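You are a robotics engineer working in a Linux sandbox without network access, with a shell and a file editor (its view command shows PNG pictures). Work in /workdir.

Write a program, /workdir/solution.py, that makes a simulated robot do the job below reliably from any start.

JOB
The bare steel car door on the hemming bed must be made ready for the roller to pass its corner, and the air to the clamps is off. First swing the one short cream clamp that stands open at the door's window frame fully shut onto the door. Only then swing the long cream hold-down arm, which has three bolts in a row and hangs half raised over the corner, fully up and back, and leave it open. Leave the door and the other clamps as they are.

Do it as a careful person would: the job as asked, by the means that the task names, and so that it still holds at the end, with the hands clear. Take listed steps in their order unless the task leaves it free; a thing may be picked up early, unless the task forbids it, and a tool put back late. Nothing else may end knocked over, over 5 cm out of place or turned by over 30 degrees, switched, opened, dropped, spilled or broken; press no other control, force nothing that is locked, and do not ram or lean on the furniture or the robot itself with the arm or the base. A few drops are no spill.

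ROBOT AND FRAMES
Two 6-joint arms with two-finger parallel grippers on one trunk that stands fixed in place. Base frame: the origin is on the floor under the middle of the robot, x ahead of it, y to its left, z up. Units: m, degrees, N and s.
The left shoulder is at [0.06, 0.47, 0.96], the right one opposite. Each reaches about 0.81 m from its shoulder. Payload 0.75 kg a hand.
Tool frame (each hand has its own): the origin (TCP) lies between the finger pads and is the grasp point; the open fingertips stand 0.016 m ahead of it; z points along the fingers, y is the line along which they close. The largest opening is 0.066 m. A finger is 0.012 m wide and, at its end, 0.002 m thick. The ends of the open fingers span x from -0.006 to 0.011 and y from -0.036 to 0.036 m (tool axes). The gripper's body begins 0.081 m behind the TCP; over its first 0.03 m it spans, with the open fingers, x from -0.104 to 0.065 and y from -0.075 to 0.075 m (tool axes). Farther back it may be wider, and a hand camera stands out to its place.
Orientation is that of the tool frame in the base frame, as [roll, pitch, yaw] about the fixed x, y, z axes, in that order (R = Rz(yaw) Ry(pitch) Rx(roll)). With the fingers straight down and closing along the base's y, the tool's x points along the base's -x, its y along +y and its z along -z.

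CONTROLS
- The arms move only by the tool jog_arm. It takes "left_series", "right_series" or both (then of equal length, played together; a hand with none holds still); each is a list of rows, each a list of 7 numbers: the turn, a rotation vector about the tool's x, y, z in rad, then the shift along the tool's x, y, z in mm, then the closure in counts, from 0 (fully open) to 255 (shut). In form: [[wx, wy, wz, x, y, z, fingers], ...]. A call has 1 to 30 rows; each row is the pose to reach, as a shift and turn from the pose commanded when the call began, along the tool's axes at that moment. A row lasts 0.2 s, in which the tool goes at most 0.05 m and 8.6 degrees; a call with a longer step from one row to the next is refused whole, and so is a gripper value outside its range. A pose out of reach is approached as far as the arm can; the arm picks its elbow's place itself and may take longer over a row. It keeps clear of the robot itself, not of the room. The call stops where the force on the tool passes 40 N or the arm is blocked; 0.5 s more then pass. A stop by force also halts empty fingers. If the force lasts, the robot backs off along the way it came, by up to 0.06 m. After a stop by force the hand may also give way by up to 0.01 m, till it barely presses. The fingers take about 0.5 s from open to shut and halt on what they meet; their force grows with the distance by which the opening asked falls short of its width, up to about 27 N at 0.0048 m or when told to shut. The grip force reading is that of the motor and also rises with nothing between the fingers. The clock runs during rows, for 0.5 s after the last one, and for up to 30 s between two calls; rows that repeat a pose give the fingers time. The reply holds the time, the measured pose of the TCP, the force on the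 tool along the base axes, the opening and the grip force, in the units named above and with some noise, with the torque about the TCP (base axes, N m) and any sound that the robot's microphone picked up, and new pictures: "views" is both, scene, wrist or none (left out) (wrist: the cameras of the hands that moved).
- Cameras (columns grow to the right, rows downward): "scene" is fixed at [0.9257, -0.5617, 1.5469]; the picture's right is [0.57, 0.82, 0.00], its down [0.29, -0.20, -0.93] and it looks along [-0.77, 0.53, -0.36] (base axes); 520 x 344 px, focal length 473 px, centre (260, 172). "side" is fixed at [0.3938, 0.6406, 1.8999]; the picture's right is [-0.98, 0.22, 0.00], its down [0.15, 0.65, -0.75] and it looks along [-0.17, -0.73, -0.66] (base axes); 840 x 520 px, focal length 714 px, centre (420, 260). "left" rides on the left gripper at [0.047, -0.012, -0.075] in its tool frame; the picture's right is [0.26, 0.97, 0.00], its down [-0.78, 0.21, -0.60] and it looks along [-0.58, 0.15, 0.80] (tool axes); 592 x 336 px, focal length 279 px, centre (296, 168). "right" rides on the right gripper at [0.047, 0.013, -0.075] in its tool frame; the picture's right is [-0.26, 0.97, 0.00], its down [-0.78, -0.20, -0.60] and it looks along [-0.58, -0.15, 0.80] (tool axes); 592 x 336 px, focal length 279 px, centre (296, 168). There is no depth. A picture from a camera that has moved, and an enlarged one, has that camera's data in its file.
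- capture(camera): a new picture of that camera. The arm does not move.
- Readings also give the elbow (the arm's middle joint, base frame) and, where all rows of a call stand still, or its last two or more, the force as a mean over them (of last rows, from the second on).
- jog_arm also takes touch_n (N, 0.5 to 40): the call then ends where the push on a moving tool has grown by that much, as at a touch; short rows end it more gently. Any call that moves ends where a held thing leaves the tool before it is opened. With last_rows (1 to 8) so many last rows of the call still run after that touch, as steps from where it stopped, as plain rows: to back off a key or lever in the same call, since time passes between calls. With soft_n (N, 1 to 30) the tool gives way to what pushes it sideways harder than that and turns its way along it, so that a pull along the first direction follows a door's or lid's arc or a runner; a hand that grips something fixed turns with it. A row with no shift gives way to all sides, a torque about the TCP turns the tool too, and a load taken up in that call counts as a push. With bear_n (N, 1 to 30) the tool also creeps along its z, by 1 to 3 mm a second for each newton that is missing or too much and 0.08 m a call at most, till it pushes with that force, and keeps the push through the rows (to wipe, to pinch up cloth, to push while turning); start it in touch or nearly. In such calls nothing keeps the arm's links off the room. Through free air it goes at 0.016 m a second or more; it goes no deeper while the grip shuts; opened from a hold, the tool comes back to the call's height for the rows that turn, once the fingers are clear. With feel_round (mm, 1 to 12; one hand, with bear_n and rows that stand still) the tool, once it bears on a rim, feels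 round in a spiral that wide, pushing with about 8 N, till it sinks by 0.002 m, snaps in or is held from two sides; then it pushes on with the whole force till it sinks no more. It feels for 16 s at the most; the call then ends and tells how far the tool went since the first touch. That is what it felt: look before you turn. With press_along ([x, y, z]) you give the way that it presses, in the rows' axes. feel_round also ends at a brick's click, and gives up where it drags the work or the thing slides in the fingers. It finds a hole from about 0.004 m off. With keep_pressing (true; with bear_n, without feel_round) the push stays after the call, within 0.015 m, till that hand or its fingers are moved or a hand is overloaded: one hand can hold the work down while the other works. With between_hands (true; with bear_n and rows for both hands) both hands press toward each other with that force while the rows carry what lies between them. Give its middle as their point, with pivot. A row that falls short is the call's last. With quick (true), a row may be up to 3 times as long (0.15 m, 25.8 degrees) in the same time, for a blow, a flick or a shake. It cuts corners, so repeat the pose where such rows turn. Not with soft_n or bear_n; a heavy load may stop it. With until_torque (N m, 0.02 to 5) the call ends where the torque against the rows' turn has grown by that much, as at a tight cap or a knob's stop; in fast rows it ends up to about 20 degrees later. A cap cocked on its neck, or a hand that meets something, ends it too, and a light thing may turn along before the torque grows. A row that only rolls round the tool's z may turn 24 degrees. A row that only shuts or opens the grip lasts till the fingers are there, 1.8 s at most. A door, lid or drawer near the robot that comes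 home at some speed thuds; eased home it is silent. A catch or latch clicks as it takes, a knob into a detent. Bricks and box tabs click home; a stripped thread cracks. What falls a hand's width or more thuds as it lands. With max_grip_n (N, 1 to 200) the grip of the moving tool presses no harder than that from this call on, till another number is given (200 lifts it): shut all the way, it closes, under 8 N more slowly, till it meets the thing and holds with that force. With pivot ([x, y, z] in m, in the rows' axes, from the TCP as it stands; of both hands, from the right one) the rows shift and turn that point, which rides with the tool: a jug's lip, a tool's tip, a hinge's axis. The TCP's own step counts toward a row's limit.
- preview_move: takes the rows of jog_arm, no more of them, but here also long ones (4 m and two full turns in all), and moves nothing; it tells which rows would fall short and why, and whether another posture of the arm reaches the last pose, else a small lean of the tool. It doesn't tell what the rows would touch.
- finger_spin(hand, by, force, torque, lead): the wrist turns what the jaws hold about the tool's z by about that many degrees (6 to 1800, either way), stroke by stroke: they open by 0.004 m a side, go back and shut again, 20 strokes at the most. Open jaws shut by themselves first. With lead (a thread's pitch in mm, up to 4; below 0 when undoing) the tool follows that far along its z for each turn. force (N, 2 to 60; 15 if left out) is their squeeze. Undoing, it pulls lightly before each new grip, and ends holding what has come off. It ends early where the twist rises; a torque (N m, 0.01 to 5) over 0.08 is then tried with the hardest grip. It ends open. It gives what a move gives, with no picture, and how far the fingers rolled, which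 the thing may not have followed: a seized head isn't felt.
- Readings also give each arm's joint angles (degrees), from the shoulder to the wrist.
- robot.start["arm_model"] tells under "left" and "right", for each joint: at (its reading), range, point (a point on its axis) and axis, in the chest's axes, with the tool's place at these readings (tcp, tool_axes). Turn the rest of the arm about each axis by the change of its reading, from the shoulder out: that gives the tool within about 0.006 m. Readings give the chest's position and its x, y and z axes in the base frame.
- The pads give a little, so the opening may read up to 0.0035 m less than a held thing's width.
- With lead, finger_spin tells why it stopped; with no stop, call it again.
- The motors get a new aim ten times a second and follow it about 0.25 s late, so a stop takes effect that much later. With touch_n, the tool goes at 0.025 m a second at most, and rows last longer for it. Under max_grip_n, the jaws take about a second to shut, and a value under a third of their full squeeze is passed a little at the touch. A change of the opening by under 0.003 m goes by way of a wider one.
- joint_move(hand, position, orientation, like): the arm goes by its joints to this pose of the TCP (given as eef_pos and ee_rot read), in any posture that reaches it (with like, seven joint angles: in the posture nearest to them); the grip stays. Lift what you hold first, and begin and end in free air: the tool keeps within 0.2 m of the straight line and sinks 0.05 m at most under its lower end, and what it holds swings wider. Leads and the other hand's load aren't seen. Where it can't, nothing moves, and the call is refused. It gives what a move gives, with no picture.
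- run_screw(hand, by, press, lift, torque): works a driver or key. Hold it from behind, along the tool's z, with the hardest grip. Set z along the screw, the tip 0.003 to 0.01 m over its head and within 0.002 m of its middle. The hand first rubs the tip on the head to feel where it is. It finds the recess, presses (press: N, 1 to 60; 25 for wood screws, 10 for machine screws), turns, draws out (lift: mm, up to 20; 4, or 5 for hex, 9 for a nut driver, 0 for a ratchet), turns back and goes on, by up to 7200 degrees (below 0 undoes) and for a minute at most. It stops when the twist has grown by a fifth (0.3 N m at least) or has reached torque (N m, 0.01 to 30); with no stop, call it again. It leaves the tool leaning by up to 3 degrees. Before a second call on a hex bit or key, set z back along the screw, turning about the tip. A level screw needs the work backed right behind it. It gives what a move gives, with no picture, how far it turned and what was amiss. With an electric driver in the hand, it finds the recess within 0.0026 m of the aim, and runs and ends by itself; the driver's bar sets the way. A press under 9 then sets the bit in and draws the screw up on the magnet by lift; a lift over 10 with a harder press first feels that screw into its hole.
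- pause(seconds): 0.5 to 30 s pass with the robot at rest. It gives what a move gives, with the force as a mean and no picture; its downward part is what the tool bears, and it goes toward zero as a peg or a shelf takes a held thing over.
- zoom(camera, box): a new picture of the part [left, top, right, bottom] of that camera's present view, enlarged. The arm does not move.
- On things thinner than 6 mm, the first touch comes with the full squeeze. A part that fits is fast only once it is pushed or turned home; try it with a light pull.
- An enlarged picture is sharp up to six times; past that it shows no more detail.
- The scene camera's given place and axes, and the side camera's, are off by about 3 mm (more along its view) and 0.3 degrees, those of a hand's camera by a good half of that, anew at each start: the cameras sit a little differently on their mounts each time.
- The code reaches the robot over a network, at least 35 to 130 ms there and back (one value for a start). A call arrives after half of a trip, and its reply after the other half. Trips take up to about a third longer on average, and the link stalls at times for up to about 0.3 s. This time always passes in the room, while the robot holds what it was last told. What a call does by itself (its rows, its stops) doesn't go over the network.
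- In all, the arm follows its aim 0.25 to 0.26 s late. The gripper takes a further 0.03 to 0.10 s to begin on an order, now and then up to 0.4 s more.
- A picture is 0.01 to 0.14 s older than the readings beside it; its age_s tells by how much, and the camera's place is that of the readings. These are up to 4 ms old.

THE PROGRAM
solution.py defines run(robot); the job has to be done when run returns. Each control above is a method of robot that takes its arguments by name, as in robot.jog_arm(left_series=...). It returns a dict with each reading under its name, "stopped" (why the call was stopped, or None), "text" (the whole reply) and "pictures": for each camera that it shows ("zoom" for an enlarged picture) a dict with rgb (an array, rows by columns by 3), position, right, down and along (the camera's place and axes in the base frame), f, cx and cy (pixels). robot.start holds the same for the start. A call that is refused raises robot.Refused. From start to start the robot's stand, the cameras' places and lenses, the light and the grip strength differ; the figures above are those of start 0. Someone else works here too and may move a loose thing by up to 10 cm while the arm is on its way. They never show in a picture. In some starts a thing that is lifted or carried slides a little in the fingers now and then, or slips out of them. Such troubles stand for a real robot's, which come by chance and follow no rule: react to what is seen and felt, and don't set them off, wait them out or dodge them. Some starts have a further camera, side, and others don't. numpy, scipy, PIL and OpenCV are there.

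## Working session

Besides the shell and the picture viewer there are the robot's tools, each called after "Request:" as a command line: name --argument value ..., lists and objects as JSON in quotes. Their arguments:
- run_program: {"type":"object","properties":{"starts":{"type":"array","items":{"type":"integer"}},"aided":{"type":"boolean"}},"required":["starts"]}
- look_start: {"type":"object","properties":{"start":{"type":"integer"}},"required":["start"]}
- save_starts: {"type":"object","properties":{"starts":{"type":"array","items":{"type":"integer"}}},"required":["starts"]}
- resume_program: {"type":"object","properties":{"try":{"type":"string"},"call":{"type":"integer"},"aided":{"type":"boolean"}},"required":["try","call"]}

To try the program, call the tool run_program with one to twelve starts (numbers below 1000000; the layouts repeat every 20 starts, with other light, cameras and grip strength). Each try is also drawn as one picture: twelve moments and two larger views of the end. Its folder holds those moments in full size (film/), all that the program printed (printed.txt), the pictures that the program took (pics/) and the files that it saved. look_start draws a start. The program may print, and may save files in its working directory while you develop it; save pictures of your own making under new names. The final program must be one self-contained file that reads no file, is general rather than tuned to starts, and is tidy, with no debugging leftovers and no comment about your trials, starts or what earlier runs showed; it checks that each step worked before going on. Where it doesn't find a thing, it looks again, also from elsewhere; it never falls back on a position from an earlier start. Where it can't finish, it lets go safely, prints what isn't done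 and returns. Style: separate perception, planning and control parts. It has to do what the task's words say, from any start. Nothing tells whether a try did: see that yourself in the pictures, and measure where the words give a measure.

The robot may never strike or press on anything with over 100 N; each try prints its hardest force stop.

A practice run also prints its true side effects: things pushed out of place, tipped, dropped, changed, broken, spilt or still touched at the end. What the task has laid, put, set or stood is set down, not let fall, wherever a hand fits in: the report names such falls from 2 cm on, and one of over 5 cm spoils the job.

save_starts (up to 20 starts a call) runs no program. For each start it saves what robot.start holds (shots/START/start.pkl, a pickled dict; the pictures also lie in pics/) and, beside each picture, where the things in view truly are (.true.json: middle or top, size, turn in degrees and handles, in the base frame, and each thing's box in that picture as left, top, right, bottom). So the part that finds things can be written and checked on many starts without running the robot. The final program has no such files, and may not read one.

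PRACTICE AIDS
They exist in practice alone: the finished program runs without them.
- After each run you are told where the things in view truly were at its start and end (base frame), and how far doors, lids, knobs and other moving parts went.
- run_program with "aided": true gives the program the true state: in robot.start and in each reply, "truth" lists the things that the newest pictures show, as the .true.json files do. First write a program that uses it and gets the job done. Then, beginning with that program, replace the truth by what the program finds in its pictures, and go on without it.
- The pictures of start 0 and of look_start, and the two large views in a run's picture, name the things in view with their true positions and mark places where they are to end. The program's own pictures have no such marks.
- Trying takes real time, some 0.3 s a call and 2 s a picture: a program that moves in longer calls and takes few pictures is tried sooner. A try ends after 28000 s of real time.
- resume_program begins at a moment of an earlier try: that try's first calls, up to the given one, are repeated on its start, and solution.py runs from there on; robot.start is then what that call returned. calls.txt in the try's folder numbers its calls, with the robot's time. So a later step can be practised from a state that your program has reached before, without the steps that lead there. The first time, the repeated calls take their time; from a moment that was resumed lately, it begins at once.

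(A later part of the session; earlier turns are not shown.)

Request:
run_program --starts '[2000,2001,2002,2003,2004,2005,2006,2007,2008,2009,2010,2011]' --aided false

```text
start 2000: the program ran to its end; ended at 116 s after 63 calls; force stops 0; side effects: none; picture: runs/016_start2000/film.png
truly, at the start (base frame, m): pillar clamp middle [0.334, 0.064, 1.01], turned to 100.0 degrees (shut 0.0, open 100.0); long hold-down arm middle [0.396, -0.248, 1.138], turned to 56.0 degrees (shut 0.0, open 95.0); roof edge clamp middle [0.496, 0.322, 0.979], turned to -0.2 degrees (shut 0.0, open 100.0); frame clamp middle [0.699, 0.56, 0.988], turned to -0.2 degrees (shut 0.0, open 100.0)
truly, at the end (base frame, m): pillar clamp middle [0.385, 0.05, 0.978], turned to 0.1 degrees (shut 0.0, open 100.0); long hold-down arm middle [0.396, -0.339, 1.126], turned to 95.0 degrees (shut 0.0, open 95.0); roof edge clamp middle [0.496, 0.322, 0.979], turned to -0.1 degrees (shut 0.0, open 100.0)
truly, parts that move: pillar clamp turns from 0 (shut) to 100 (open) degrees: 100 at the start, 0.1 to 100 on the way, 0.1 at the end; long hold-down arm turns from 0 (shut) to 95 (open) degrees: 56 at the start, 55.4 to 95 on the way, 95 at the end; roof edge clamp turns from 0 (shut) to 100 (open) degrees: -0.2 at the start, -0.2 to -0.1 on the way, -0.1 at the end; frame clamp turns from 0 (shut) to 100 (open) degrees: -0.2 at the start, -0.2 to -0.2 on the way, -0.2 at the end; hinge side clamp turns from 0 (shut) to 100 (open) degrees: 0.2 at the start, 0.2 to 0.2 on the way, 0.2 at the end
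Done: the clamp is shut, the hold-down arm is open and the hands are clear.

start 2001: the program ran to its end; ended at 112 s after 61 calls; force stops 0; side effects: none; picture: runs/016_start2001/film.png
truly, at the start (base frame, m): pillar clamp middle [0.384, 0.114, 1.01], turned to 100.0 degrees (shut 0.0, open 100.0); long hold-down arm middle [0.446, -0.198, 1.138], turned to 56.0 degrees (shut 0.0, open 95.0); roof edge clamp middle [0.546, 0.372, 0.979], turned to -0.2 degrees (shut 0.0, open 100.0); left guide roller middle [0.08, 0.794, 0.974], turned to 0.0 degrees (shut 0.0, open 360.0); right guide roller middle [0.12, -0.83, 0.987], turned to -0.0 degrees (shut 0.0, open 360.0)
truly, at the end (base frame, m): pillar clamp middle [0.435, 0.1, 0.978], turned to 0.1 degrees (shut 0.0, open 100.0); long hold-down arm middle [0.446, -0.289, 1.126], turned to 95.0 degrees (shut 0.0, open 95.0); roof edge clamp middle [0.546, 0.372, 0.979], turned to -0.1 degrees (shut 0.0, open 100.0); left guide roller middle [0.08, 0.794, 0.974], turned to 0.0 degrees (shut 0.0, open 360.0); right guide roller middle [0.12, -0.83, 0.987], turned to -0.0 degrees (shut 0.0, open 360.0); left guide roller middle [0.02, 0.787, 0.962], turned to 0.0 degrees (shut 0.0, open 360.0)
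truly, parts that move: pillar clamp turns from 0 (shut) to 100 (open) degrees: 100 at the start, 0.1 to 100 on the way, 0.1 at the end; long hold-down arm turns from 0 (shut) to 95 (open) degrees: 56 at the start, 55.6 to 95 on the way, 95 at the end; roof edge clamp turns from 0 (shut) to 100 (open) degrees: -0.2 at the start, -0.2 to -0.1 on the way, -0.1 at the end; left guide roller turns from 0 (shut) to 360 (open) degrees: 0 at the start, 0 to 0 on the way, 0 at the end; right guide roller turns from 0 (shut) to 360 (open) degrees: -0 at the start, -0 to -0 on the way, -0 at the end; left guide roller turns from 0 (shut) to 360 (open) degrees: 0 at the start, 0 to 0 on the way, 0 at the end; left guide roller turns from 0 (shut) to 360 (open) degrees: 0 at the start, 0 to 0 on the way, 0 at the end; hinge side clamp turns from 0 (shut) to 100 (open) degrees: 0.2 at the start, 0.2 to 0.2 on the way, 0.2 at the end
Done: the clamp is shut, the hold-down arm is open and the hands are clear.

start 2002: the program ran to its end; ended at 112 s after 60 calls; force stops 0; side effects: none; picture: runs/016_start2002/film.png
truly, at the start (base frame, m): pillar clamp middle [0.334, 0.114, 1.01], turned to 100.0 degrees (shut 0.0, open 100.0); long hold-down arm middle [0.396, -0.198, 1.138], turned to 56.0 degrees (shut 0.0, open 95.0); roof edge clamp middle [0.496, 0.372, 0.979], turned to -0.2 degrees (shut 0.0, open 100.0); left guide roller middle [0.15, 0.825, 0.993], turned to -0.0 degrees (shut 0.0, open 360.0); left guide roller middle [0.09, 0.8, 0.982], turned to 0.0 degrees (shut 0.0, open 360.0)
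truly, at the end (base frame, m): pillar clamp middle [0.385, 0.1, 0.978], turned to 0.1 degrees (shut 0.0, open 100.0); long hold-down arm middle [0.396, -0.289, 1.126], turned to 95.0 degrees (shut 0.0, open 95.0); roof edge clamp middle [0.496, 0.372, 0.979], turned to -0.1 degrees (shut 0.0, open 100.0); left guide roller middle [0.09, 0.8, 0.982], turned to 0.0 degrees (shut 0.0, open 360.0); left guide roller middle [0.15, 0.825, 0.993], turned to -0.0 degrees (shut 0.0, open 360.0); left guide roller middle [0.03, 0.794, 0.974], turned to 0.0 degrees (shut 0.0, open 360.0); right guide roller middle [0.07, -0.83, 0.987], turned to -0.0 degrees (shut 0.0, open 360.0)
truly, parts that move: pillar clamp turns from 0 (shut) to 100 (open) degrees: 100 at the start, 0.1 to 100 on the way, 0.1 at the end; long hold-down arm turns from 0 (shut) to 95 (open) degrees: 56 at the start, 55.7 to 95 on the way, 95 at the end; roof edge clamp turns from 0 (shut) to 100 (open) degrees: -0.2 at the start, -0.2 to -0.1 on the way, -0.1 at the end; left guide roller turns from 0 (shut) to 360 (open) degrees: -0 at the start, -0 to -0 on the way, -0 at the end; left guide roller turns from 0 (shut) to 360 (open) degrees: 0 at the start, 0 to 0 on the way, 0 at the end; left guide roller turns from 0 (shut) to 360 (open) degrees: 0 at the start, 0 to 0 on the way, 0 at the end; hinge side clamp turns from 0 (shut) to 100 (open) degrees: 0.2 at the start, 0.2 to 0.2 on the way, 0.2 at the end; right guide roller turns from 0 (shut) to 360 (open) degrees: -0 at the start, -0 to -0 on the way, -0 at the end
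Done: the clamp is shut, the hold-down arm is open and the hands are clear.

start 2003: the program ran to its end; ended at 109 s after 66 calls; force stops 0; side effects: none; picture: runs/016_start2003/film.png
truly, at the start (base frame, m): pillar clamp middle [0.334, 0.064, 1.01], turned to 100.0 degrees (shut 0.0, open 100.0); long hold-down arm middle [0.396, -0.248, 1.138], turned to 56.0 degrees (shut 0.0, open 95.0); roof edge clamp middle [0.496, 0.322, 0.979], turned to -0.2 degrees (shut 0.0, open 100.0); left guide roller middle [0.09, 0.75, 0.982], turned to 0.0 degrees (shut 0.0, open 360.0); left guide roller middle [0.03, 0.744, 0.974], turned to 0.0 degrees (shut 0.0, open 360.0); frame clamp middle [0.699, 0.56, 0.988], turned to -0.2 degrees (shut 0.0, open 100.0)
truly, at the end (base frame, m): pillar clamp middle [0.385, 0.05, 0.978], turned to 0.1 degrees (shut 0.0, open 100.0); long hold-down arm middle [0.396, -0.339, 1.126], turned to 95.0 degrees (shut 0.0, open 95.0); roof edge clamp middle [0.496, 0.322, 0.979], turned to -0.1 degrees (shut 0.0, open 100.0); left guide roller middle [0.03, 0.744, 0.974], turned to 0.0 degrees (shut 0.0, open 360.0); left guide roller middle [-0.03, 0.737, 0.962], turned to 0.0 degrees (shut 0.0, open 360.0)
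truly, parts that move: pillar clamp turns from 0 (shut) to 100 (open) degrees: 100 at the start, 0.1 to 100 on the way, 0.1 at the end; long hold-down arm turns from 0 (shut) to 95 (open) degrees: 56 at the start, 55.6 to 95 on the way, 95 at the end; roof edge clamp turns from 0 (shut) to 100 (open) degrees: -0.2 at the start, -0.2 to -0.1 on the way, -0.1 at the end; left guide roller turns from 0 (shut) to 360 (open) degrees: 0 at the start, 0 to 0 on the way, 0 at the end; left guide roller turns from 0 (shut) to 360 (open) degrees: 0 at the start, 0 to 0 on the way, 0 at the end; frame clamp turns from 0 (shut) to 100 (open) degrees: -0.2 at the start, -0.2 to -0.2 on the way, -0.2 at the end; left guide roller turns from 0 (shut) to 360 (open) degrees: 0 at the start, 0 to 0 on the way, 0 at the end
Done: the clamp is shut, the hold-down arm is open and the hands are clear.

start 2004: the program ran to its end; ended at 117 s after 63 calls; force stops 0; side effects: none; picture: runs/016_start2004/film.png
truly, at the start (base frame, m): pillar clamp middle [0.384, 0.114, 1.01], turned to 100.0 degrees (shut 0.0, open 100.0); long hold-down arm middle [0.446, -0.198, 1.138], turned to 56.0 degrees (shut 0.0, open 95.0); roof edge clamp middle [0.546, 0.372, 0.979], turned to -0.2 degrees (shut 0.0, open 100.0); left guide roller middle [0.2, 0.825, 0.993], turned to -0.0 degrees (shut 0.0, open 360.0); left guide roller middle [0.14, 0.8, 0.982], turned to 0.0 degrees (shut 0.0, open 360.0); left guide roller middle [0.08, 0.794, 0.974], turned to 0.0 degrees (shut 0.0, open 360.0); right guide roller middle [0.12, -0.83, 0.987], turned to -0.0 degrees (shut 0.0, open 360.0)
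truly, at the end (base frame, m): pillar clamp middle [0.435, 0.1, 0.978], turned to 0.1 degrees (shut 0.0, open 100.0); long hold-down arm middle [0.446, -0.289, 1.126], turned to 95.0 degrees (shut 0.0, open 95.0); left guide roller middle [0.14, 0.8, 0.982], turned to 0.0 degrees (shut 0.0, open 360.0); left guide roller middle [0.2, 0.825, 0.993], turned to -0.0 degrees (shut 0.0, open 360.0); roof edge clamp middle [0.546, 0.372, 0.979], turned to -0.1 degrees (shut 0.0, open 100.0); left guide roller middle [0.08, 0.794, 0.974], turned to 0.0 degrees (shut 0.0, open 360.0); right guide roller middle [0.12, -0.83, 0.987], turned to -0.0 degrees (shut 0.0, open 360.0)
truly, parts that move: pillar clamp turns from 0 (shut) to 100 (open) degrees: 100 at the start, 0.1 to 100 on the way, 0.1 at the end; long hold-down arm turns from 0 (shut) to 95 (open) degrees: 56 at the start, 55.5 to 95 on the way, 95 at the end; roof edge clamp turns from 0 (shut) to 100 (open) degrees: -0.2 at the start, -0.2 to -0.1 on the way, -0.1 at the end; left guide roller turns from 0 (shut) to 360 (open) degrees: -0 at the start, -0 to -0 on the way, -0 at the end; left guide roller turns from 0 (shut) to 360 (open) degrees: 0 at the start, 0 to 0 on the way, 0 at the end; left guide roller turns from 0 (shut) to 360 (open) degrees: 0 at the start, 0 to 0 on the way, 0 at the end; right guide roller turns from 0 (shut) to 360 (open) degrees: -0 at the start, -0 to -0 on the way, -0 at the end; hinge side clamp turns from 0 (shut) to 100 (open) degrees: 0.2 at the start, 0.2 to 0.3 on the way, 0.3 at the end
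Done: the clamp is shut, the hold-down arm is open and the hands are clear.

start 2005: the program ran to its end; ended at 114 s after 60 calls; force stops 0; side effects: none; picture: runs/016_start2005/film.png
truly, at the start (base frame, m): pillar clamp middle [0.334, 0.114, 1.01], turned to 100.0 degrees (shut 0.0, open 100.0); long hold-down arm middle [0.396, -0.198, 1.138], turned to 56.0 degrees (shut 0.0, open 95.0); roof edge clamp middle [0.496, 0.372, 0.979], turned to -0.2 degrees (shut 0.0, open 100.0); left guide roller middle [0.15, 0.825, 0.993], turned to -0.0 degrees (shut 0.0, open 360.0); left guide roller middle [0.09, 0.8, 0.982], turned to 0.0 degrees (shut 0.0, open 360.0)
truly, at the end (base frame, m): pillar clamp middle [0.385, 0.1, 0.978], turned to 0.1 degrees (shut 0.0, open 100.0); long hold-down arm middle [0.396, -0.289, 1.126], turned to 95.0 degrees (shut 0.0, open 95.0); roof edge clamp middle [0.496, 0.372, 0.979], turned to -0.1 degrees (shut 0.0, open 100.0); left guide roller middle [0.09, 0.8, 0.982], turned to 0.0 degrees (shut 0.0, open 360.0); left guide roller middle [0.15, 0.825, 0.993], turned to -0.0 degrees (shut 0.0, open 360.0); left guide roller middle [0.03, 0.794, 0.974], turned to 0.0 degrees (shut 0.0, open 360.0); right guide roller middle [0.07, -0.83, 0.987], turned to -0.0 degrees (shut 0.0, open 360.0); left guide roller middle [-0.03, 0.787, 0.962], turned to 0.0 degrees (shut 0.0, open 360.0)
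truly, parts that move: pillar clamp turns from 0 (shut) to 100 (open) degrees: 100 at the start, 0.1 to 100 on the way, 0.1 at the end; long hold-down arm turns from 0 (shut) to 95 (open) degrees: 56 at the start, 55.6 to 95 on the way, 95 at the end; roof edge clamp turns from 0 (shut) to 100 (open) degrees: -0.2 at the start, -0.2 to -0.1 on the way, -0.1 at the end; left guide roller turns from 0 (shut) to 360 (open) degrees: -0 at the start, -0 to -0 on the way, -0 at the end; left guide roller turns from 0 (shut) to 360 (open) degrees: 0 at the start, 0 to 0 on the way, 0 at the end; left guide roller turns from 0 (shut) to 360 (open) degrees: 0 at the start, 0 to 0 on the way, 0 at the end; left guide roller turns from 0 (shut) to 360 (open) degrees: 0 at the start, 0 to 0 on the way, 0 at the end; hinge side clamp turns from 0 (shut) to 100 (open) degrees: 0.2 at the start, 0.2 to 0.2 on the way, 0.2 at the end
Done: the clamp is shut, the hold-down arm is open and the hands are clear.

start 2006: the program ran to its end; ended at 116 s after 64 calls; force stops 0; side effects: none; picture: runs/016_start2006/film.png
truly, at the start (base frame, m): pillar clamp middle [0.334, 0.064, 1.01], turned to 100.0 degrees (shut 0.0, open 100.0); long hold-down arm middle [0.396, -0.248, 1.138], turned to 56.0 degrees (shut 0.0, open 95.0); roof edge clamp middle [0.496, 0.322, 0.979], turned to -0.2 degrees (shut 0.0, open 100.0); left guide roller middle [0.15, 0.775, 0.993], turned to -0.0 degrees (shut 0.0, open 360.0); left guide roller middle [0.09, 0.75, 0.982], turned to 0.0 degrees (shut 0.0, open 360.0); left guide roller middle [0.03, 0.744, 0.974], turned to 0.0 degrees (shut 0.0, open 360.0); frame clamp middle [0.699, 0.56, 0.988], turned to -0.2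 degrees (shut 0.0, open 100.0)
truly, at the end (base frame, m): pillar clamp middle [0.385, 0.05, 0.978], turned to 0.1 degrees (shut 0.0, open 100.0); long hold-down arm middle [0.396, -0.339, 1.126], turned to 95.0 degrees (shut 0.0, open 95.0); left guide roller middle [0.15, 0.775, 0.993], turned to -0.0 degrees (shut 0.0, open 360.0); roof edge clamp middle [0.496, 0.322, 0.979], turned to -0.1 degrees (shut 0.0, open 100.0); left guide roller middle [0.03, 0.744, 0.974], turned to 0.0 degrees (shut 0.0, open 360.0)
truly, parts that move: pillar clamp turns from 0 (shut) to 100 (open) degrees: 100 at the start, 0.1 to 100 on the way, 0.1 at the end; long hold-down arm turns from 0 (shut) to 95 (open) degrees: 56 at the start, 55.6 to 95 on the way, 95 at the end; roof edge clamp turns from 0 (shut) to 100 (open) degrees: -0.2 at the start, -0.2 to -0.1 on the way, -0.1 at the end; left guide roller turns from 0 (shut) to 360 (open) degrees: -0 at the start, -0 to -0 on the way, -0 at the end; left guide roller turns from 0 (shut) to 360 (open) degrees: 0 at the start, 0 to 0 on the way, 0 at the end; left guide roller turns from 0 (shut) to 360 (open) degrees: 0 at the start, 0 to 0 on the way, 0 at the end; frame clamp turns from 0 (shut) to 100 (open) degrees: -0.2 at the start, -0.2 to -0.2 on the way, -0.2 at the end; hinge side clamp turns from 0 (shut) to 100 (open) degrees: 0.2 at the start, 0.2 to 0.2 on the way, 0.2 at the end
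Done: the clamp is shut, the hold-down arm is open and the hands are clear.

start 2007: the program ran to its end; ended at 111 s after 62 calls; force stops 0; side effects: none; picture: runs/016_start2007/film.png
truly, at the start (base frame, m): pillar clamp middle [0.384, 0.114, 1.01], turned to 100.0 degrees (shut 0.0, open 100.0); long hold-down arm middle [0.446, -0.198, 1.138], turned to 56.0 degrees (shut 0.0, open 95.0); roof edge clamp middle [0.546, 0.372, 0.979], turned to -0.2 degrees (shut 0.0, open 100.0); left guide roller middle [0.2, 0.825, 0.993], turned to -0.0 degrees (shut 0.0, open 360.0); left guide roller middle [0.14, 0.8, 0.982], turned to 0.0 degrees (shut 0.0, open 360.0); right guide roller middle [0.12, -0.83, 0.987], turned to -0.0 degrees (shut 0.0, open 360.0)
truly, at the end (base frame, m): pillar clamp middle [0.435, 0.1, 0.978], turned to 0.1 degrees (shut 0.0, open 100.0); long hold-down arm middle [0.446, -0.289, 1.126], turned to 95.0 degrees (shut 0.0, open 95.0); roof edge clamp middle [0.546, 0.372, 0.979], turned to -0.1 degrees (shut 0.0, open 100.0); left guide roller middle [0.14, 0.8, 0.982], turned to 0.0 degrees (shut 0.0, open 360.0); left guide roller middle [0.2, 0.825, 0.993], turned to -0.0 degrees (shut 0.0, open 360.0); right guide roller middle [0.12, -0.83, 0.987], turned to -0.0 degrees (shut 0.0, open 360.0); left guide roller middle [0.02, 0.787, 0.962], turned to 0.0 degrees (shut 0.0, open 360.0); right guide roller middle [0.07, -0.858, 0.977], turned to -0.0 degrees (shut 0.0, open 360.0)
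truly, parts that move: pillar clamp turns from 0 (shut) to 100 (open) degrees: 100 at the start, 0.1 to 100 on the way, 0.1 at the end; long hold-down arm turns from 0 (shut) to 95 (open) degrees: 56 at the start, 55 to 95 on the way, 95 at the end; roof edge clamp turns from 0 (shut) to 100 (open) degrees: -0.2 at the start, -0.2 to -0.1 on the way, -0.1 at the end; left guide roller turns from 0 (shut) to 360 (open) degrees: -0 at the start, -0 to -0 on the way, -0 at the end; left guide roller turns from 0 (shut) to 360 (open) degrees: 0 at the start, 0 to 0 on the way, 0 at the end; right guide roller turns from 0 (shut) to 360 (open) degrees: -0 at the start, -0 to -0 on the way, -0 at the end; left guide roller turns from 0 (shut) to 360 (open) degrees: 0 at the start, 0 to 0 on the way, 0 at the end; hinge side clamp turns from 0 (shut) to 100 (open) degrees: 0.2 at the start, 0.2 to 0.2 on the way, 0.2 at the end
Done: the clamp is shut, the hold-down arm is open and the hands are clear.

start 2008: the program ran to its end; ended at 111 s after 62 calls; force stops 0; side effects: none; picture: runs/016_start2008/film.png
truly, at the start (base frame, m): pillar clamp middle [0.334, 0.114, 1.01], turned to 100.0 degrees (shut 0.0, open 100.0); long hold-down arm middle [0.396, -0.198, 1.138], turned to 56.0 degrees (shut 0.0, open 95.0); roof edge clamp middle [0.496, 0.372, 0.979], turned to -0.2 degrees (shut 0.0, open 100.0)
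truly, at the end (base frame, m): pillar clamp middle [0.385, 0.1, 0.978], turned to 0.1 degrees (shut 0.0, open 100.0); long hold-down arm middle [0.396, -0.289, 1.126], turned to 95.0 degrees (shut 0.0, open 95.0); roof edge clamp middle [0.496, 0.372, 0.979], turned to -0.1 degrees (shut 0.0, open 100.0); right guide roller middle [0.07, -0.83, 0.987], turned to -0.0 degrees (shut 0.0, open 360.0)
truly, parts that move: pillar clamp turns from 0 (shut) to 100 (open) degrees: 100 at the start, 0.1 to 100 on the way, 0.1 at the end; long hold-down arm turns from 0 (shut) to 95 (open) degrees: 56 at the start, 55.6 to 95 on the way, 95 at the end; roof edge clamp turns from 0 (shut) to 100 (open) degrees: -0.2 at the start, -0.2 to -0.1 on the way, -0.1 at the end; hinge side clamp turns from 0 (shut) to 100 (open) degrees: 0.2 at the start, 0.2 to 0.2 on the way, 0.2 at the end; right guide roller turns from 0 (shut) to 360 (open) degrees: -0 at the start, -0 to -0 on the way, -0 at the end
Done: the clamp is shut, the hold-down arm is open and the hands are clear.

start 2009: the program ran to its end; ended at 115 s after 63 calls; force stops 0; side effects: none; picture: runs/016_start2009/film.png
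truly, at the start (base frame, m): pillar clamp middle [0.384, 0.114, 1.01], turned to 100.0 degrees (shut 0.0, open 100.0); long hold-down arm middle [0.446, -0.198, 1.138], turned to 56.0 degrees (shut 0.0, open 95.0); roof edge clamp middle [0.546, 0.372, 0.979], turned to -0.2 degrees (shut 0.0, open 100.0); left guide roller middle [0.14, 0.8, 0.982], turned to 0.0 degrees (shut 0.0, open 360.0); left guide roller middle [0.08, 0.794, 0.974], turned to 0.0 degrees (shut 0.0, open 360.0); right guide roller middle [0.12, -0.83, 0.987], turned to -0.0 degrees (shut 0.0, open 360.0)
truly, at the end (base frame, m): pillar clamp middle [0.435, 0.1, 0.978], turned to 0.1 degrees (shut 0.0, open 100.0); long hold-down arm middle [0.446, -0.289, 1.126], turned to 95.0 degrees (shut 0.0, open 95.0); roof edge clamp middle [0.546, 0.372, 0.979], turned to -0.1 degrees (shut 0.0, open 100.0); left guide roller middle [0.14, 0.8, 0.982], turned to 0.0 degrees (shut 0.0, open 360.0); left guide roller middle [0.08, 0.794, 0.974], turned to 0.0 degrees (shut 0.0, open 360.0); right guide roller middle [0.12, -0.83, 0.987], turned to -0.0 degrees (shut 0.0, open 360.0); left guide roller middle [0.02, 0.787, 0.962], turned to 0.0 degrees (shut 0.0, open 360.0)
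truly, parts that move: pillar clamp turns from 0 (shut) to 100 (open) degrees: 100 at the start, 0.1 to 100 on the way, 0.1 at the end; long hold-down arm turns from 0 (shut) to 95 (open) degrees: 56 at the start, 55.6 to 95 on the way, 95 at the end; roof edge clamp turns from 0 (shut) to 100 (open) degrees: -0.2 at the start, -0.2 to -0.1 on the way, -0.1 at the end; left guide roller turns from 0 (shut) to 360 (open) degrees: 0 at the start, 0 to 0 on the way, 0 at the end; left guide roller turns from 0 (shut) to 360 (open) degrees: 0 at the start, 0 to 0 on the way, 0 at the end; right guide roller turns from 0 (shut) to 360 (open) degrees: -0 at the start, -0 to -0 on the way, -0 at the end; left guide roller turns from 0 (shut) to 360 (open) degrees: 0 at the start, 0 to 0 on the way, 0 at the end; hinge side clamp turns from 0 (shut) to 100 (open) degrees: 0.2 at the start, 0.2 to 0.2 on the way, 0.2 at the end
Done: the clamp is shut, the hold-down arm is open and the hands are clear.

start 2010: the program ran to its end; ended at 110 s after 61 calls; force stops 0; side effects: none; picture: runs/016_start2010/film.png
truly, at the start (base frame, m): pillar clamp middle [0.334, 0.114, 1.01], turned to 100.0 degrees (shut 0.0, open 100.0); long hold-down arm middle [0.396, -0.198, 1.138], turned to 56.0 degrees (shut 0.0, open 95.0); roof edge clamp middle [0.496, 0.372, 0.979], turned to -0.2 degrees (shut 0.0, open 100.0); left guide roller middle [0.15, 0.825, 0.993], turned to -0.0 degrees (shut 0.0, open 360.0); left guide roller middle [0.09, 0.8, 0.982], turned to 0.0 degrees (shut 0.0, open 360.0)
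truly, at the end (base frame, m): pillar clamp middle [0.385, 0.1, 0.978], turned to 0.1 degrees (shut 0.0, open 100.0); long hold-down arm middle [0.396, -0.289, 1.126], turned to 95.0 degrees (shut 0.0, open 95.0); roof edge clamp middle [0.496, 0.372, 0.979], turned to -0.1 degrees (shut 0.0, open 100.0); left guide roller middle [0.09, 0.8, 0.982], turned to 0.0 degrees (shut 0.0, open 360.0); left guide roller middle [0.15, 0.825, 0.993], turned to -0.0 degrees (shut 0.0, open 360.0); left guide roller middle [0.03, 0.794, 0.974], turned to 0.0 degrees (shut 0.0, open 360.0); left guide roller middle [-0.03, 0.787, 0.962], turned to 0.0 degrees (shut 0.0, open 360.0)
truly, parts that move: pillar clamp turns from 0 (shut) to 100 (open) degrees: 100 at the start, 0.1 to 100 on the way, 0.1 at the end; long hold-down arm turns from 0 (shut) to 95 (open) degrees: 56 at the start, 55.6 to 95 on the way, 95 at the end; roof edge clamp turns from 0 (shut) to 100 (open) degrees: -0.2 at the start, -0.2 to -0.1 on the way, -0.1 at the end; left guide roller turns from 0 (shut) to 360 (open) degrees: -0 at the start, -0 to -0 on the way, -0 at the end; left guide roller turns from 0 (shut) to 360 (open) degrees: 0 at the start, 0 to 0 on the way, 0 at the end; left guide roller turns from 0 (shut) to 360 (open) degrees: 0 at the start, 0 to 0 on the way, 0 at the end; left guide roller turns from 0 (shut) to 360 (open) degrees: 0 at the start, 0 to 0 on the way, 0 at the end; hinge side clamp turns from 0 (shut) to 100 (open) degrees: 0.2 at the start, 0.2 to 0.2 on the way, 0.2 at the end
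Done: the clamp is shut, the hold-down arm is open and the hands are clear.

start 2011: the program ran to its end; ended at 109 s after 59 calls; force stops 0; side effects: none; picture: runs/016_start2011/film.png
truly, at the start (base frame, m): pillar clamp middle [0.384, 0.114, 1.01], turned to 100.0 degrees (shut 0.0, open 100.0); long hold-down arm middle [0.446, -0.198, 1.138], turned to 56.0 degrees (shut 0.0, open 95.0); roof edge clamp middle [0.546, 0.372, 0.979], turned to -0.2 degrees (shut 0.0, open 100.0); right guide roller middle [0.12, -0.83, 0.987], turned to -0.0 degrees (shut 0.0, open 360.0)
truly, at the end (base frame, m): pillar clamp middle [0.435, 0.1, 0.978], turned to 0.1 degrees (shut 0.0, open 100.0); long hold-down arm middle [0.446, -0.289, 1.126], turned to 95.0 degrees (shut 0.0, open 95.0); roof edge clamp middle [0.546, 0.372, 0.979], turned to -0.1 degrees (shut 0.0, open 100.0); right guide roller middle [0.12, -0.83, 0.987], turned to -0.0 degrees (shut 0.0, open 360.0)
truly, parts that move: pillar clamp turns from 0 (shut) to 100 (open) degrees: 100 at the start, 0.1 to 100 on the way, 0.1 at the end; long hold-down arm turns from 0 (shut) to 95 (open) degrees: 56 at the start, 55.6 to 95 on the way, 95 at the end; roof edge clamp turns from 0 (shut) to 100 (open) degrees: -0.2 at the start, -0.2 to -0.1 on the way, -0.1 at the end; right guide roller turns from 0 (shut) to 360 (open) degrees: -0 at the start, -0 to -0 on the way, -0 at the end; hinge side clamp turns from 0 (shut) to 100 (open) degrees: 0.2 at the start, 0.2 to 0.2 on the way, 0.2 at the end
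Done: the clamp is shut, the hold-down arm is open and the hands are clear.
```

```bash
cd /workdir; md5sum solution.py runs/016_start2007/solution.py; cat runs/016_start20*/printed.txt | sort | uniq -c
```

```text
451edead40ec2db6bcb62dad66145264  solution.py
451edead40ec2db6bcb62dad66145264  runs/016_start2007/solution.py
     12 Done: the clamp is shut, the hold-down arm is open and the hands are clear.
```

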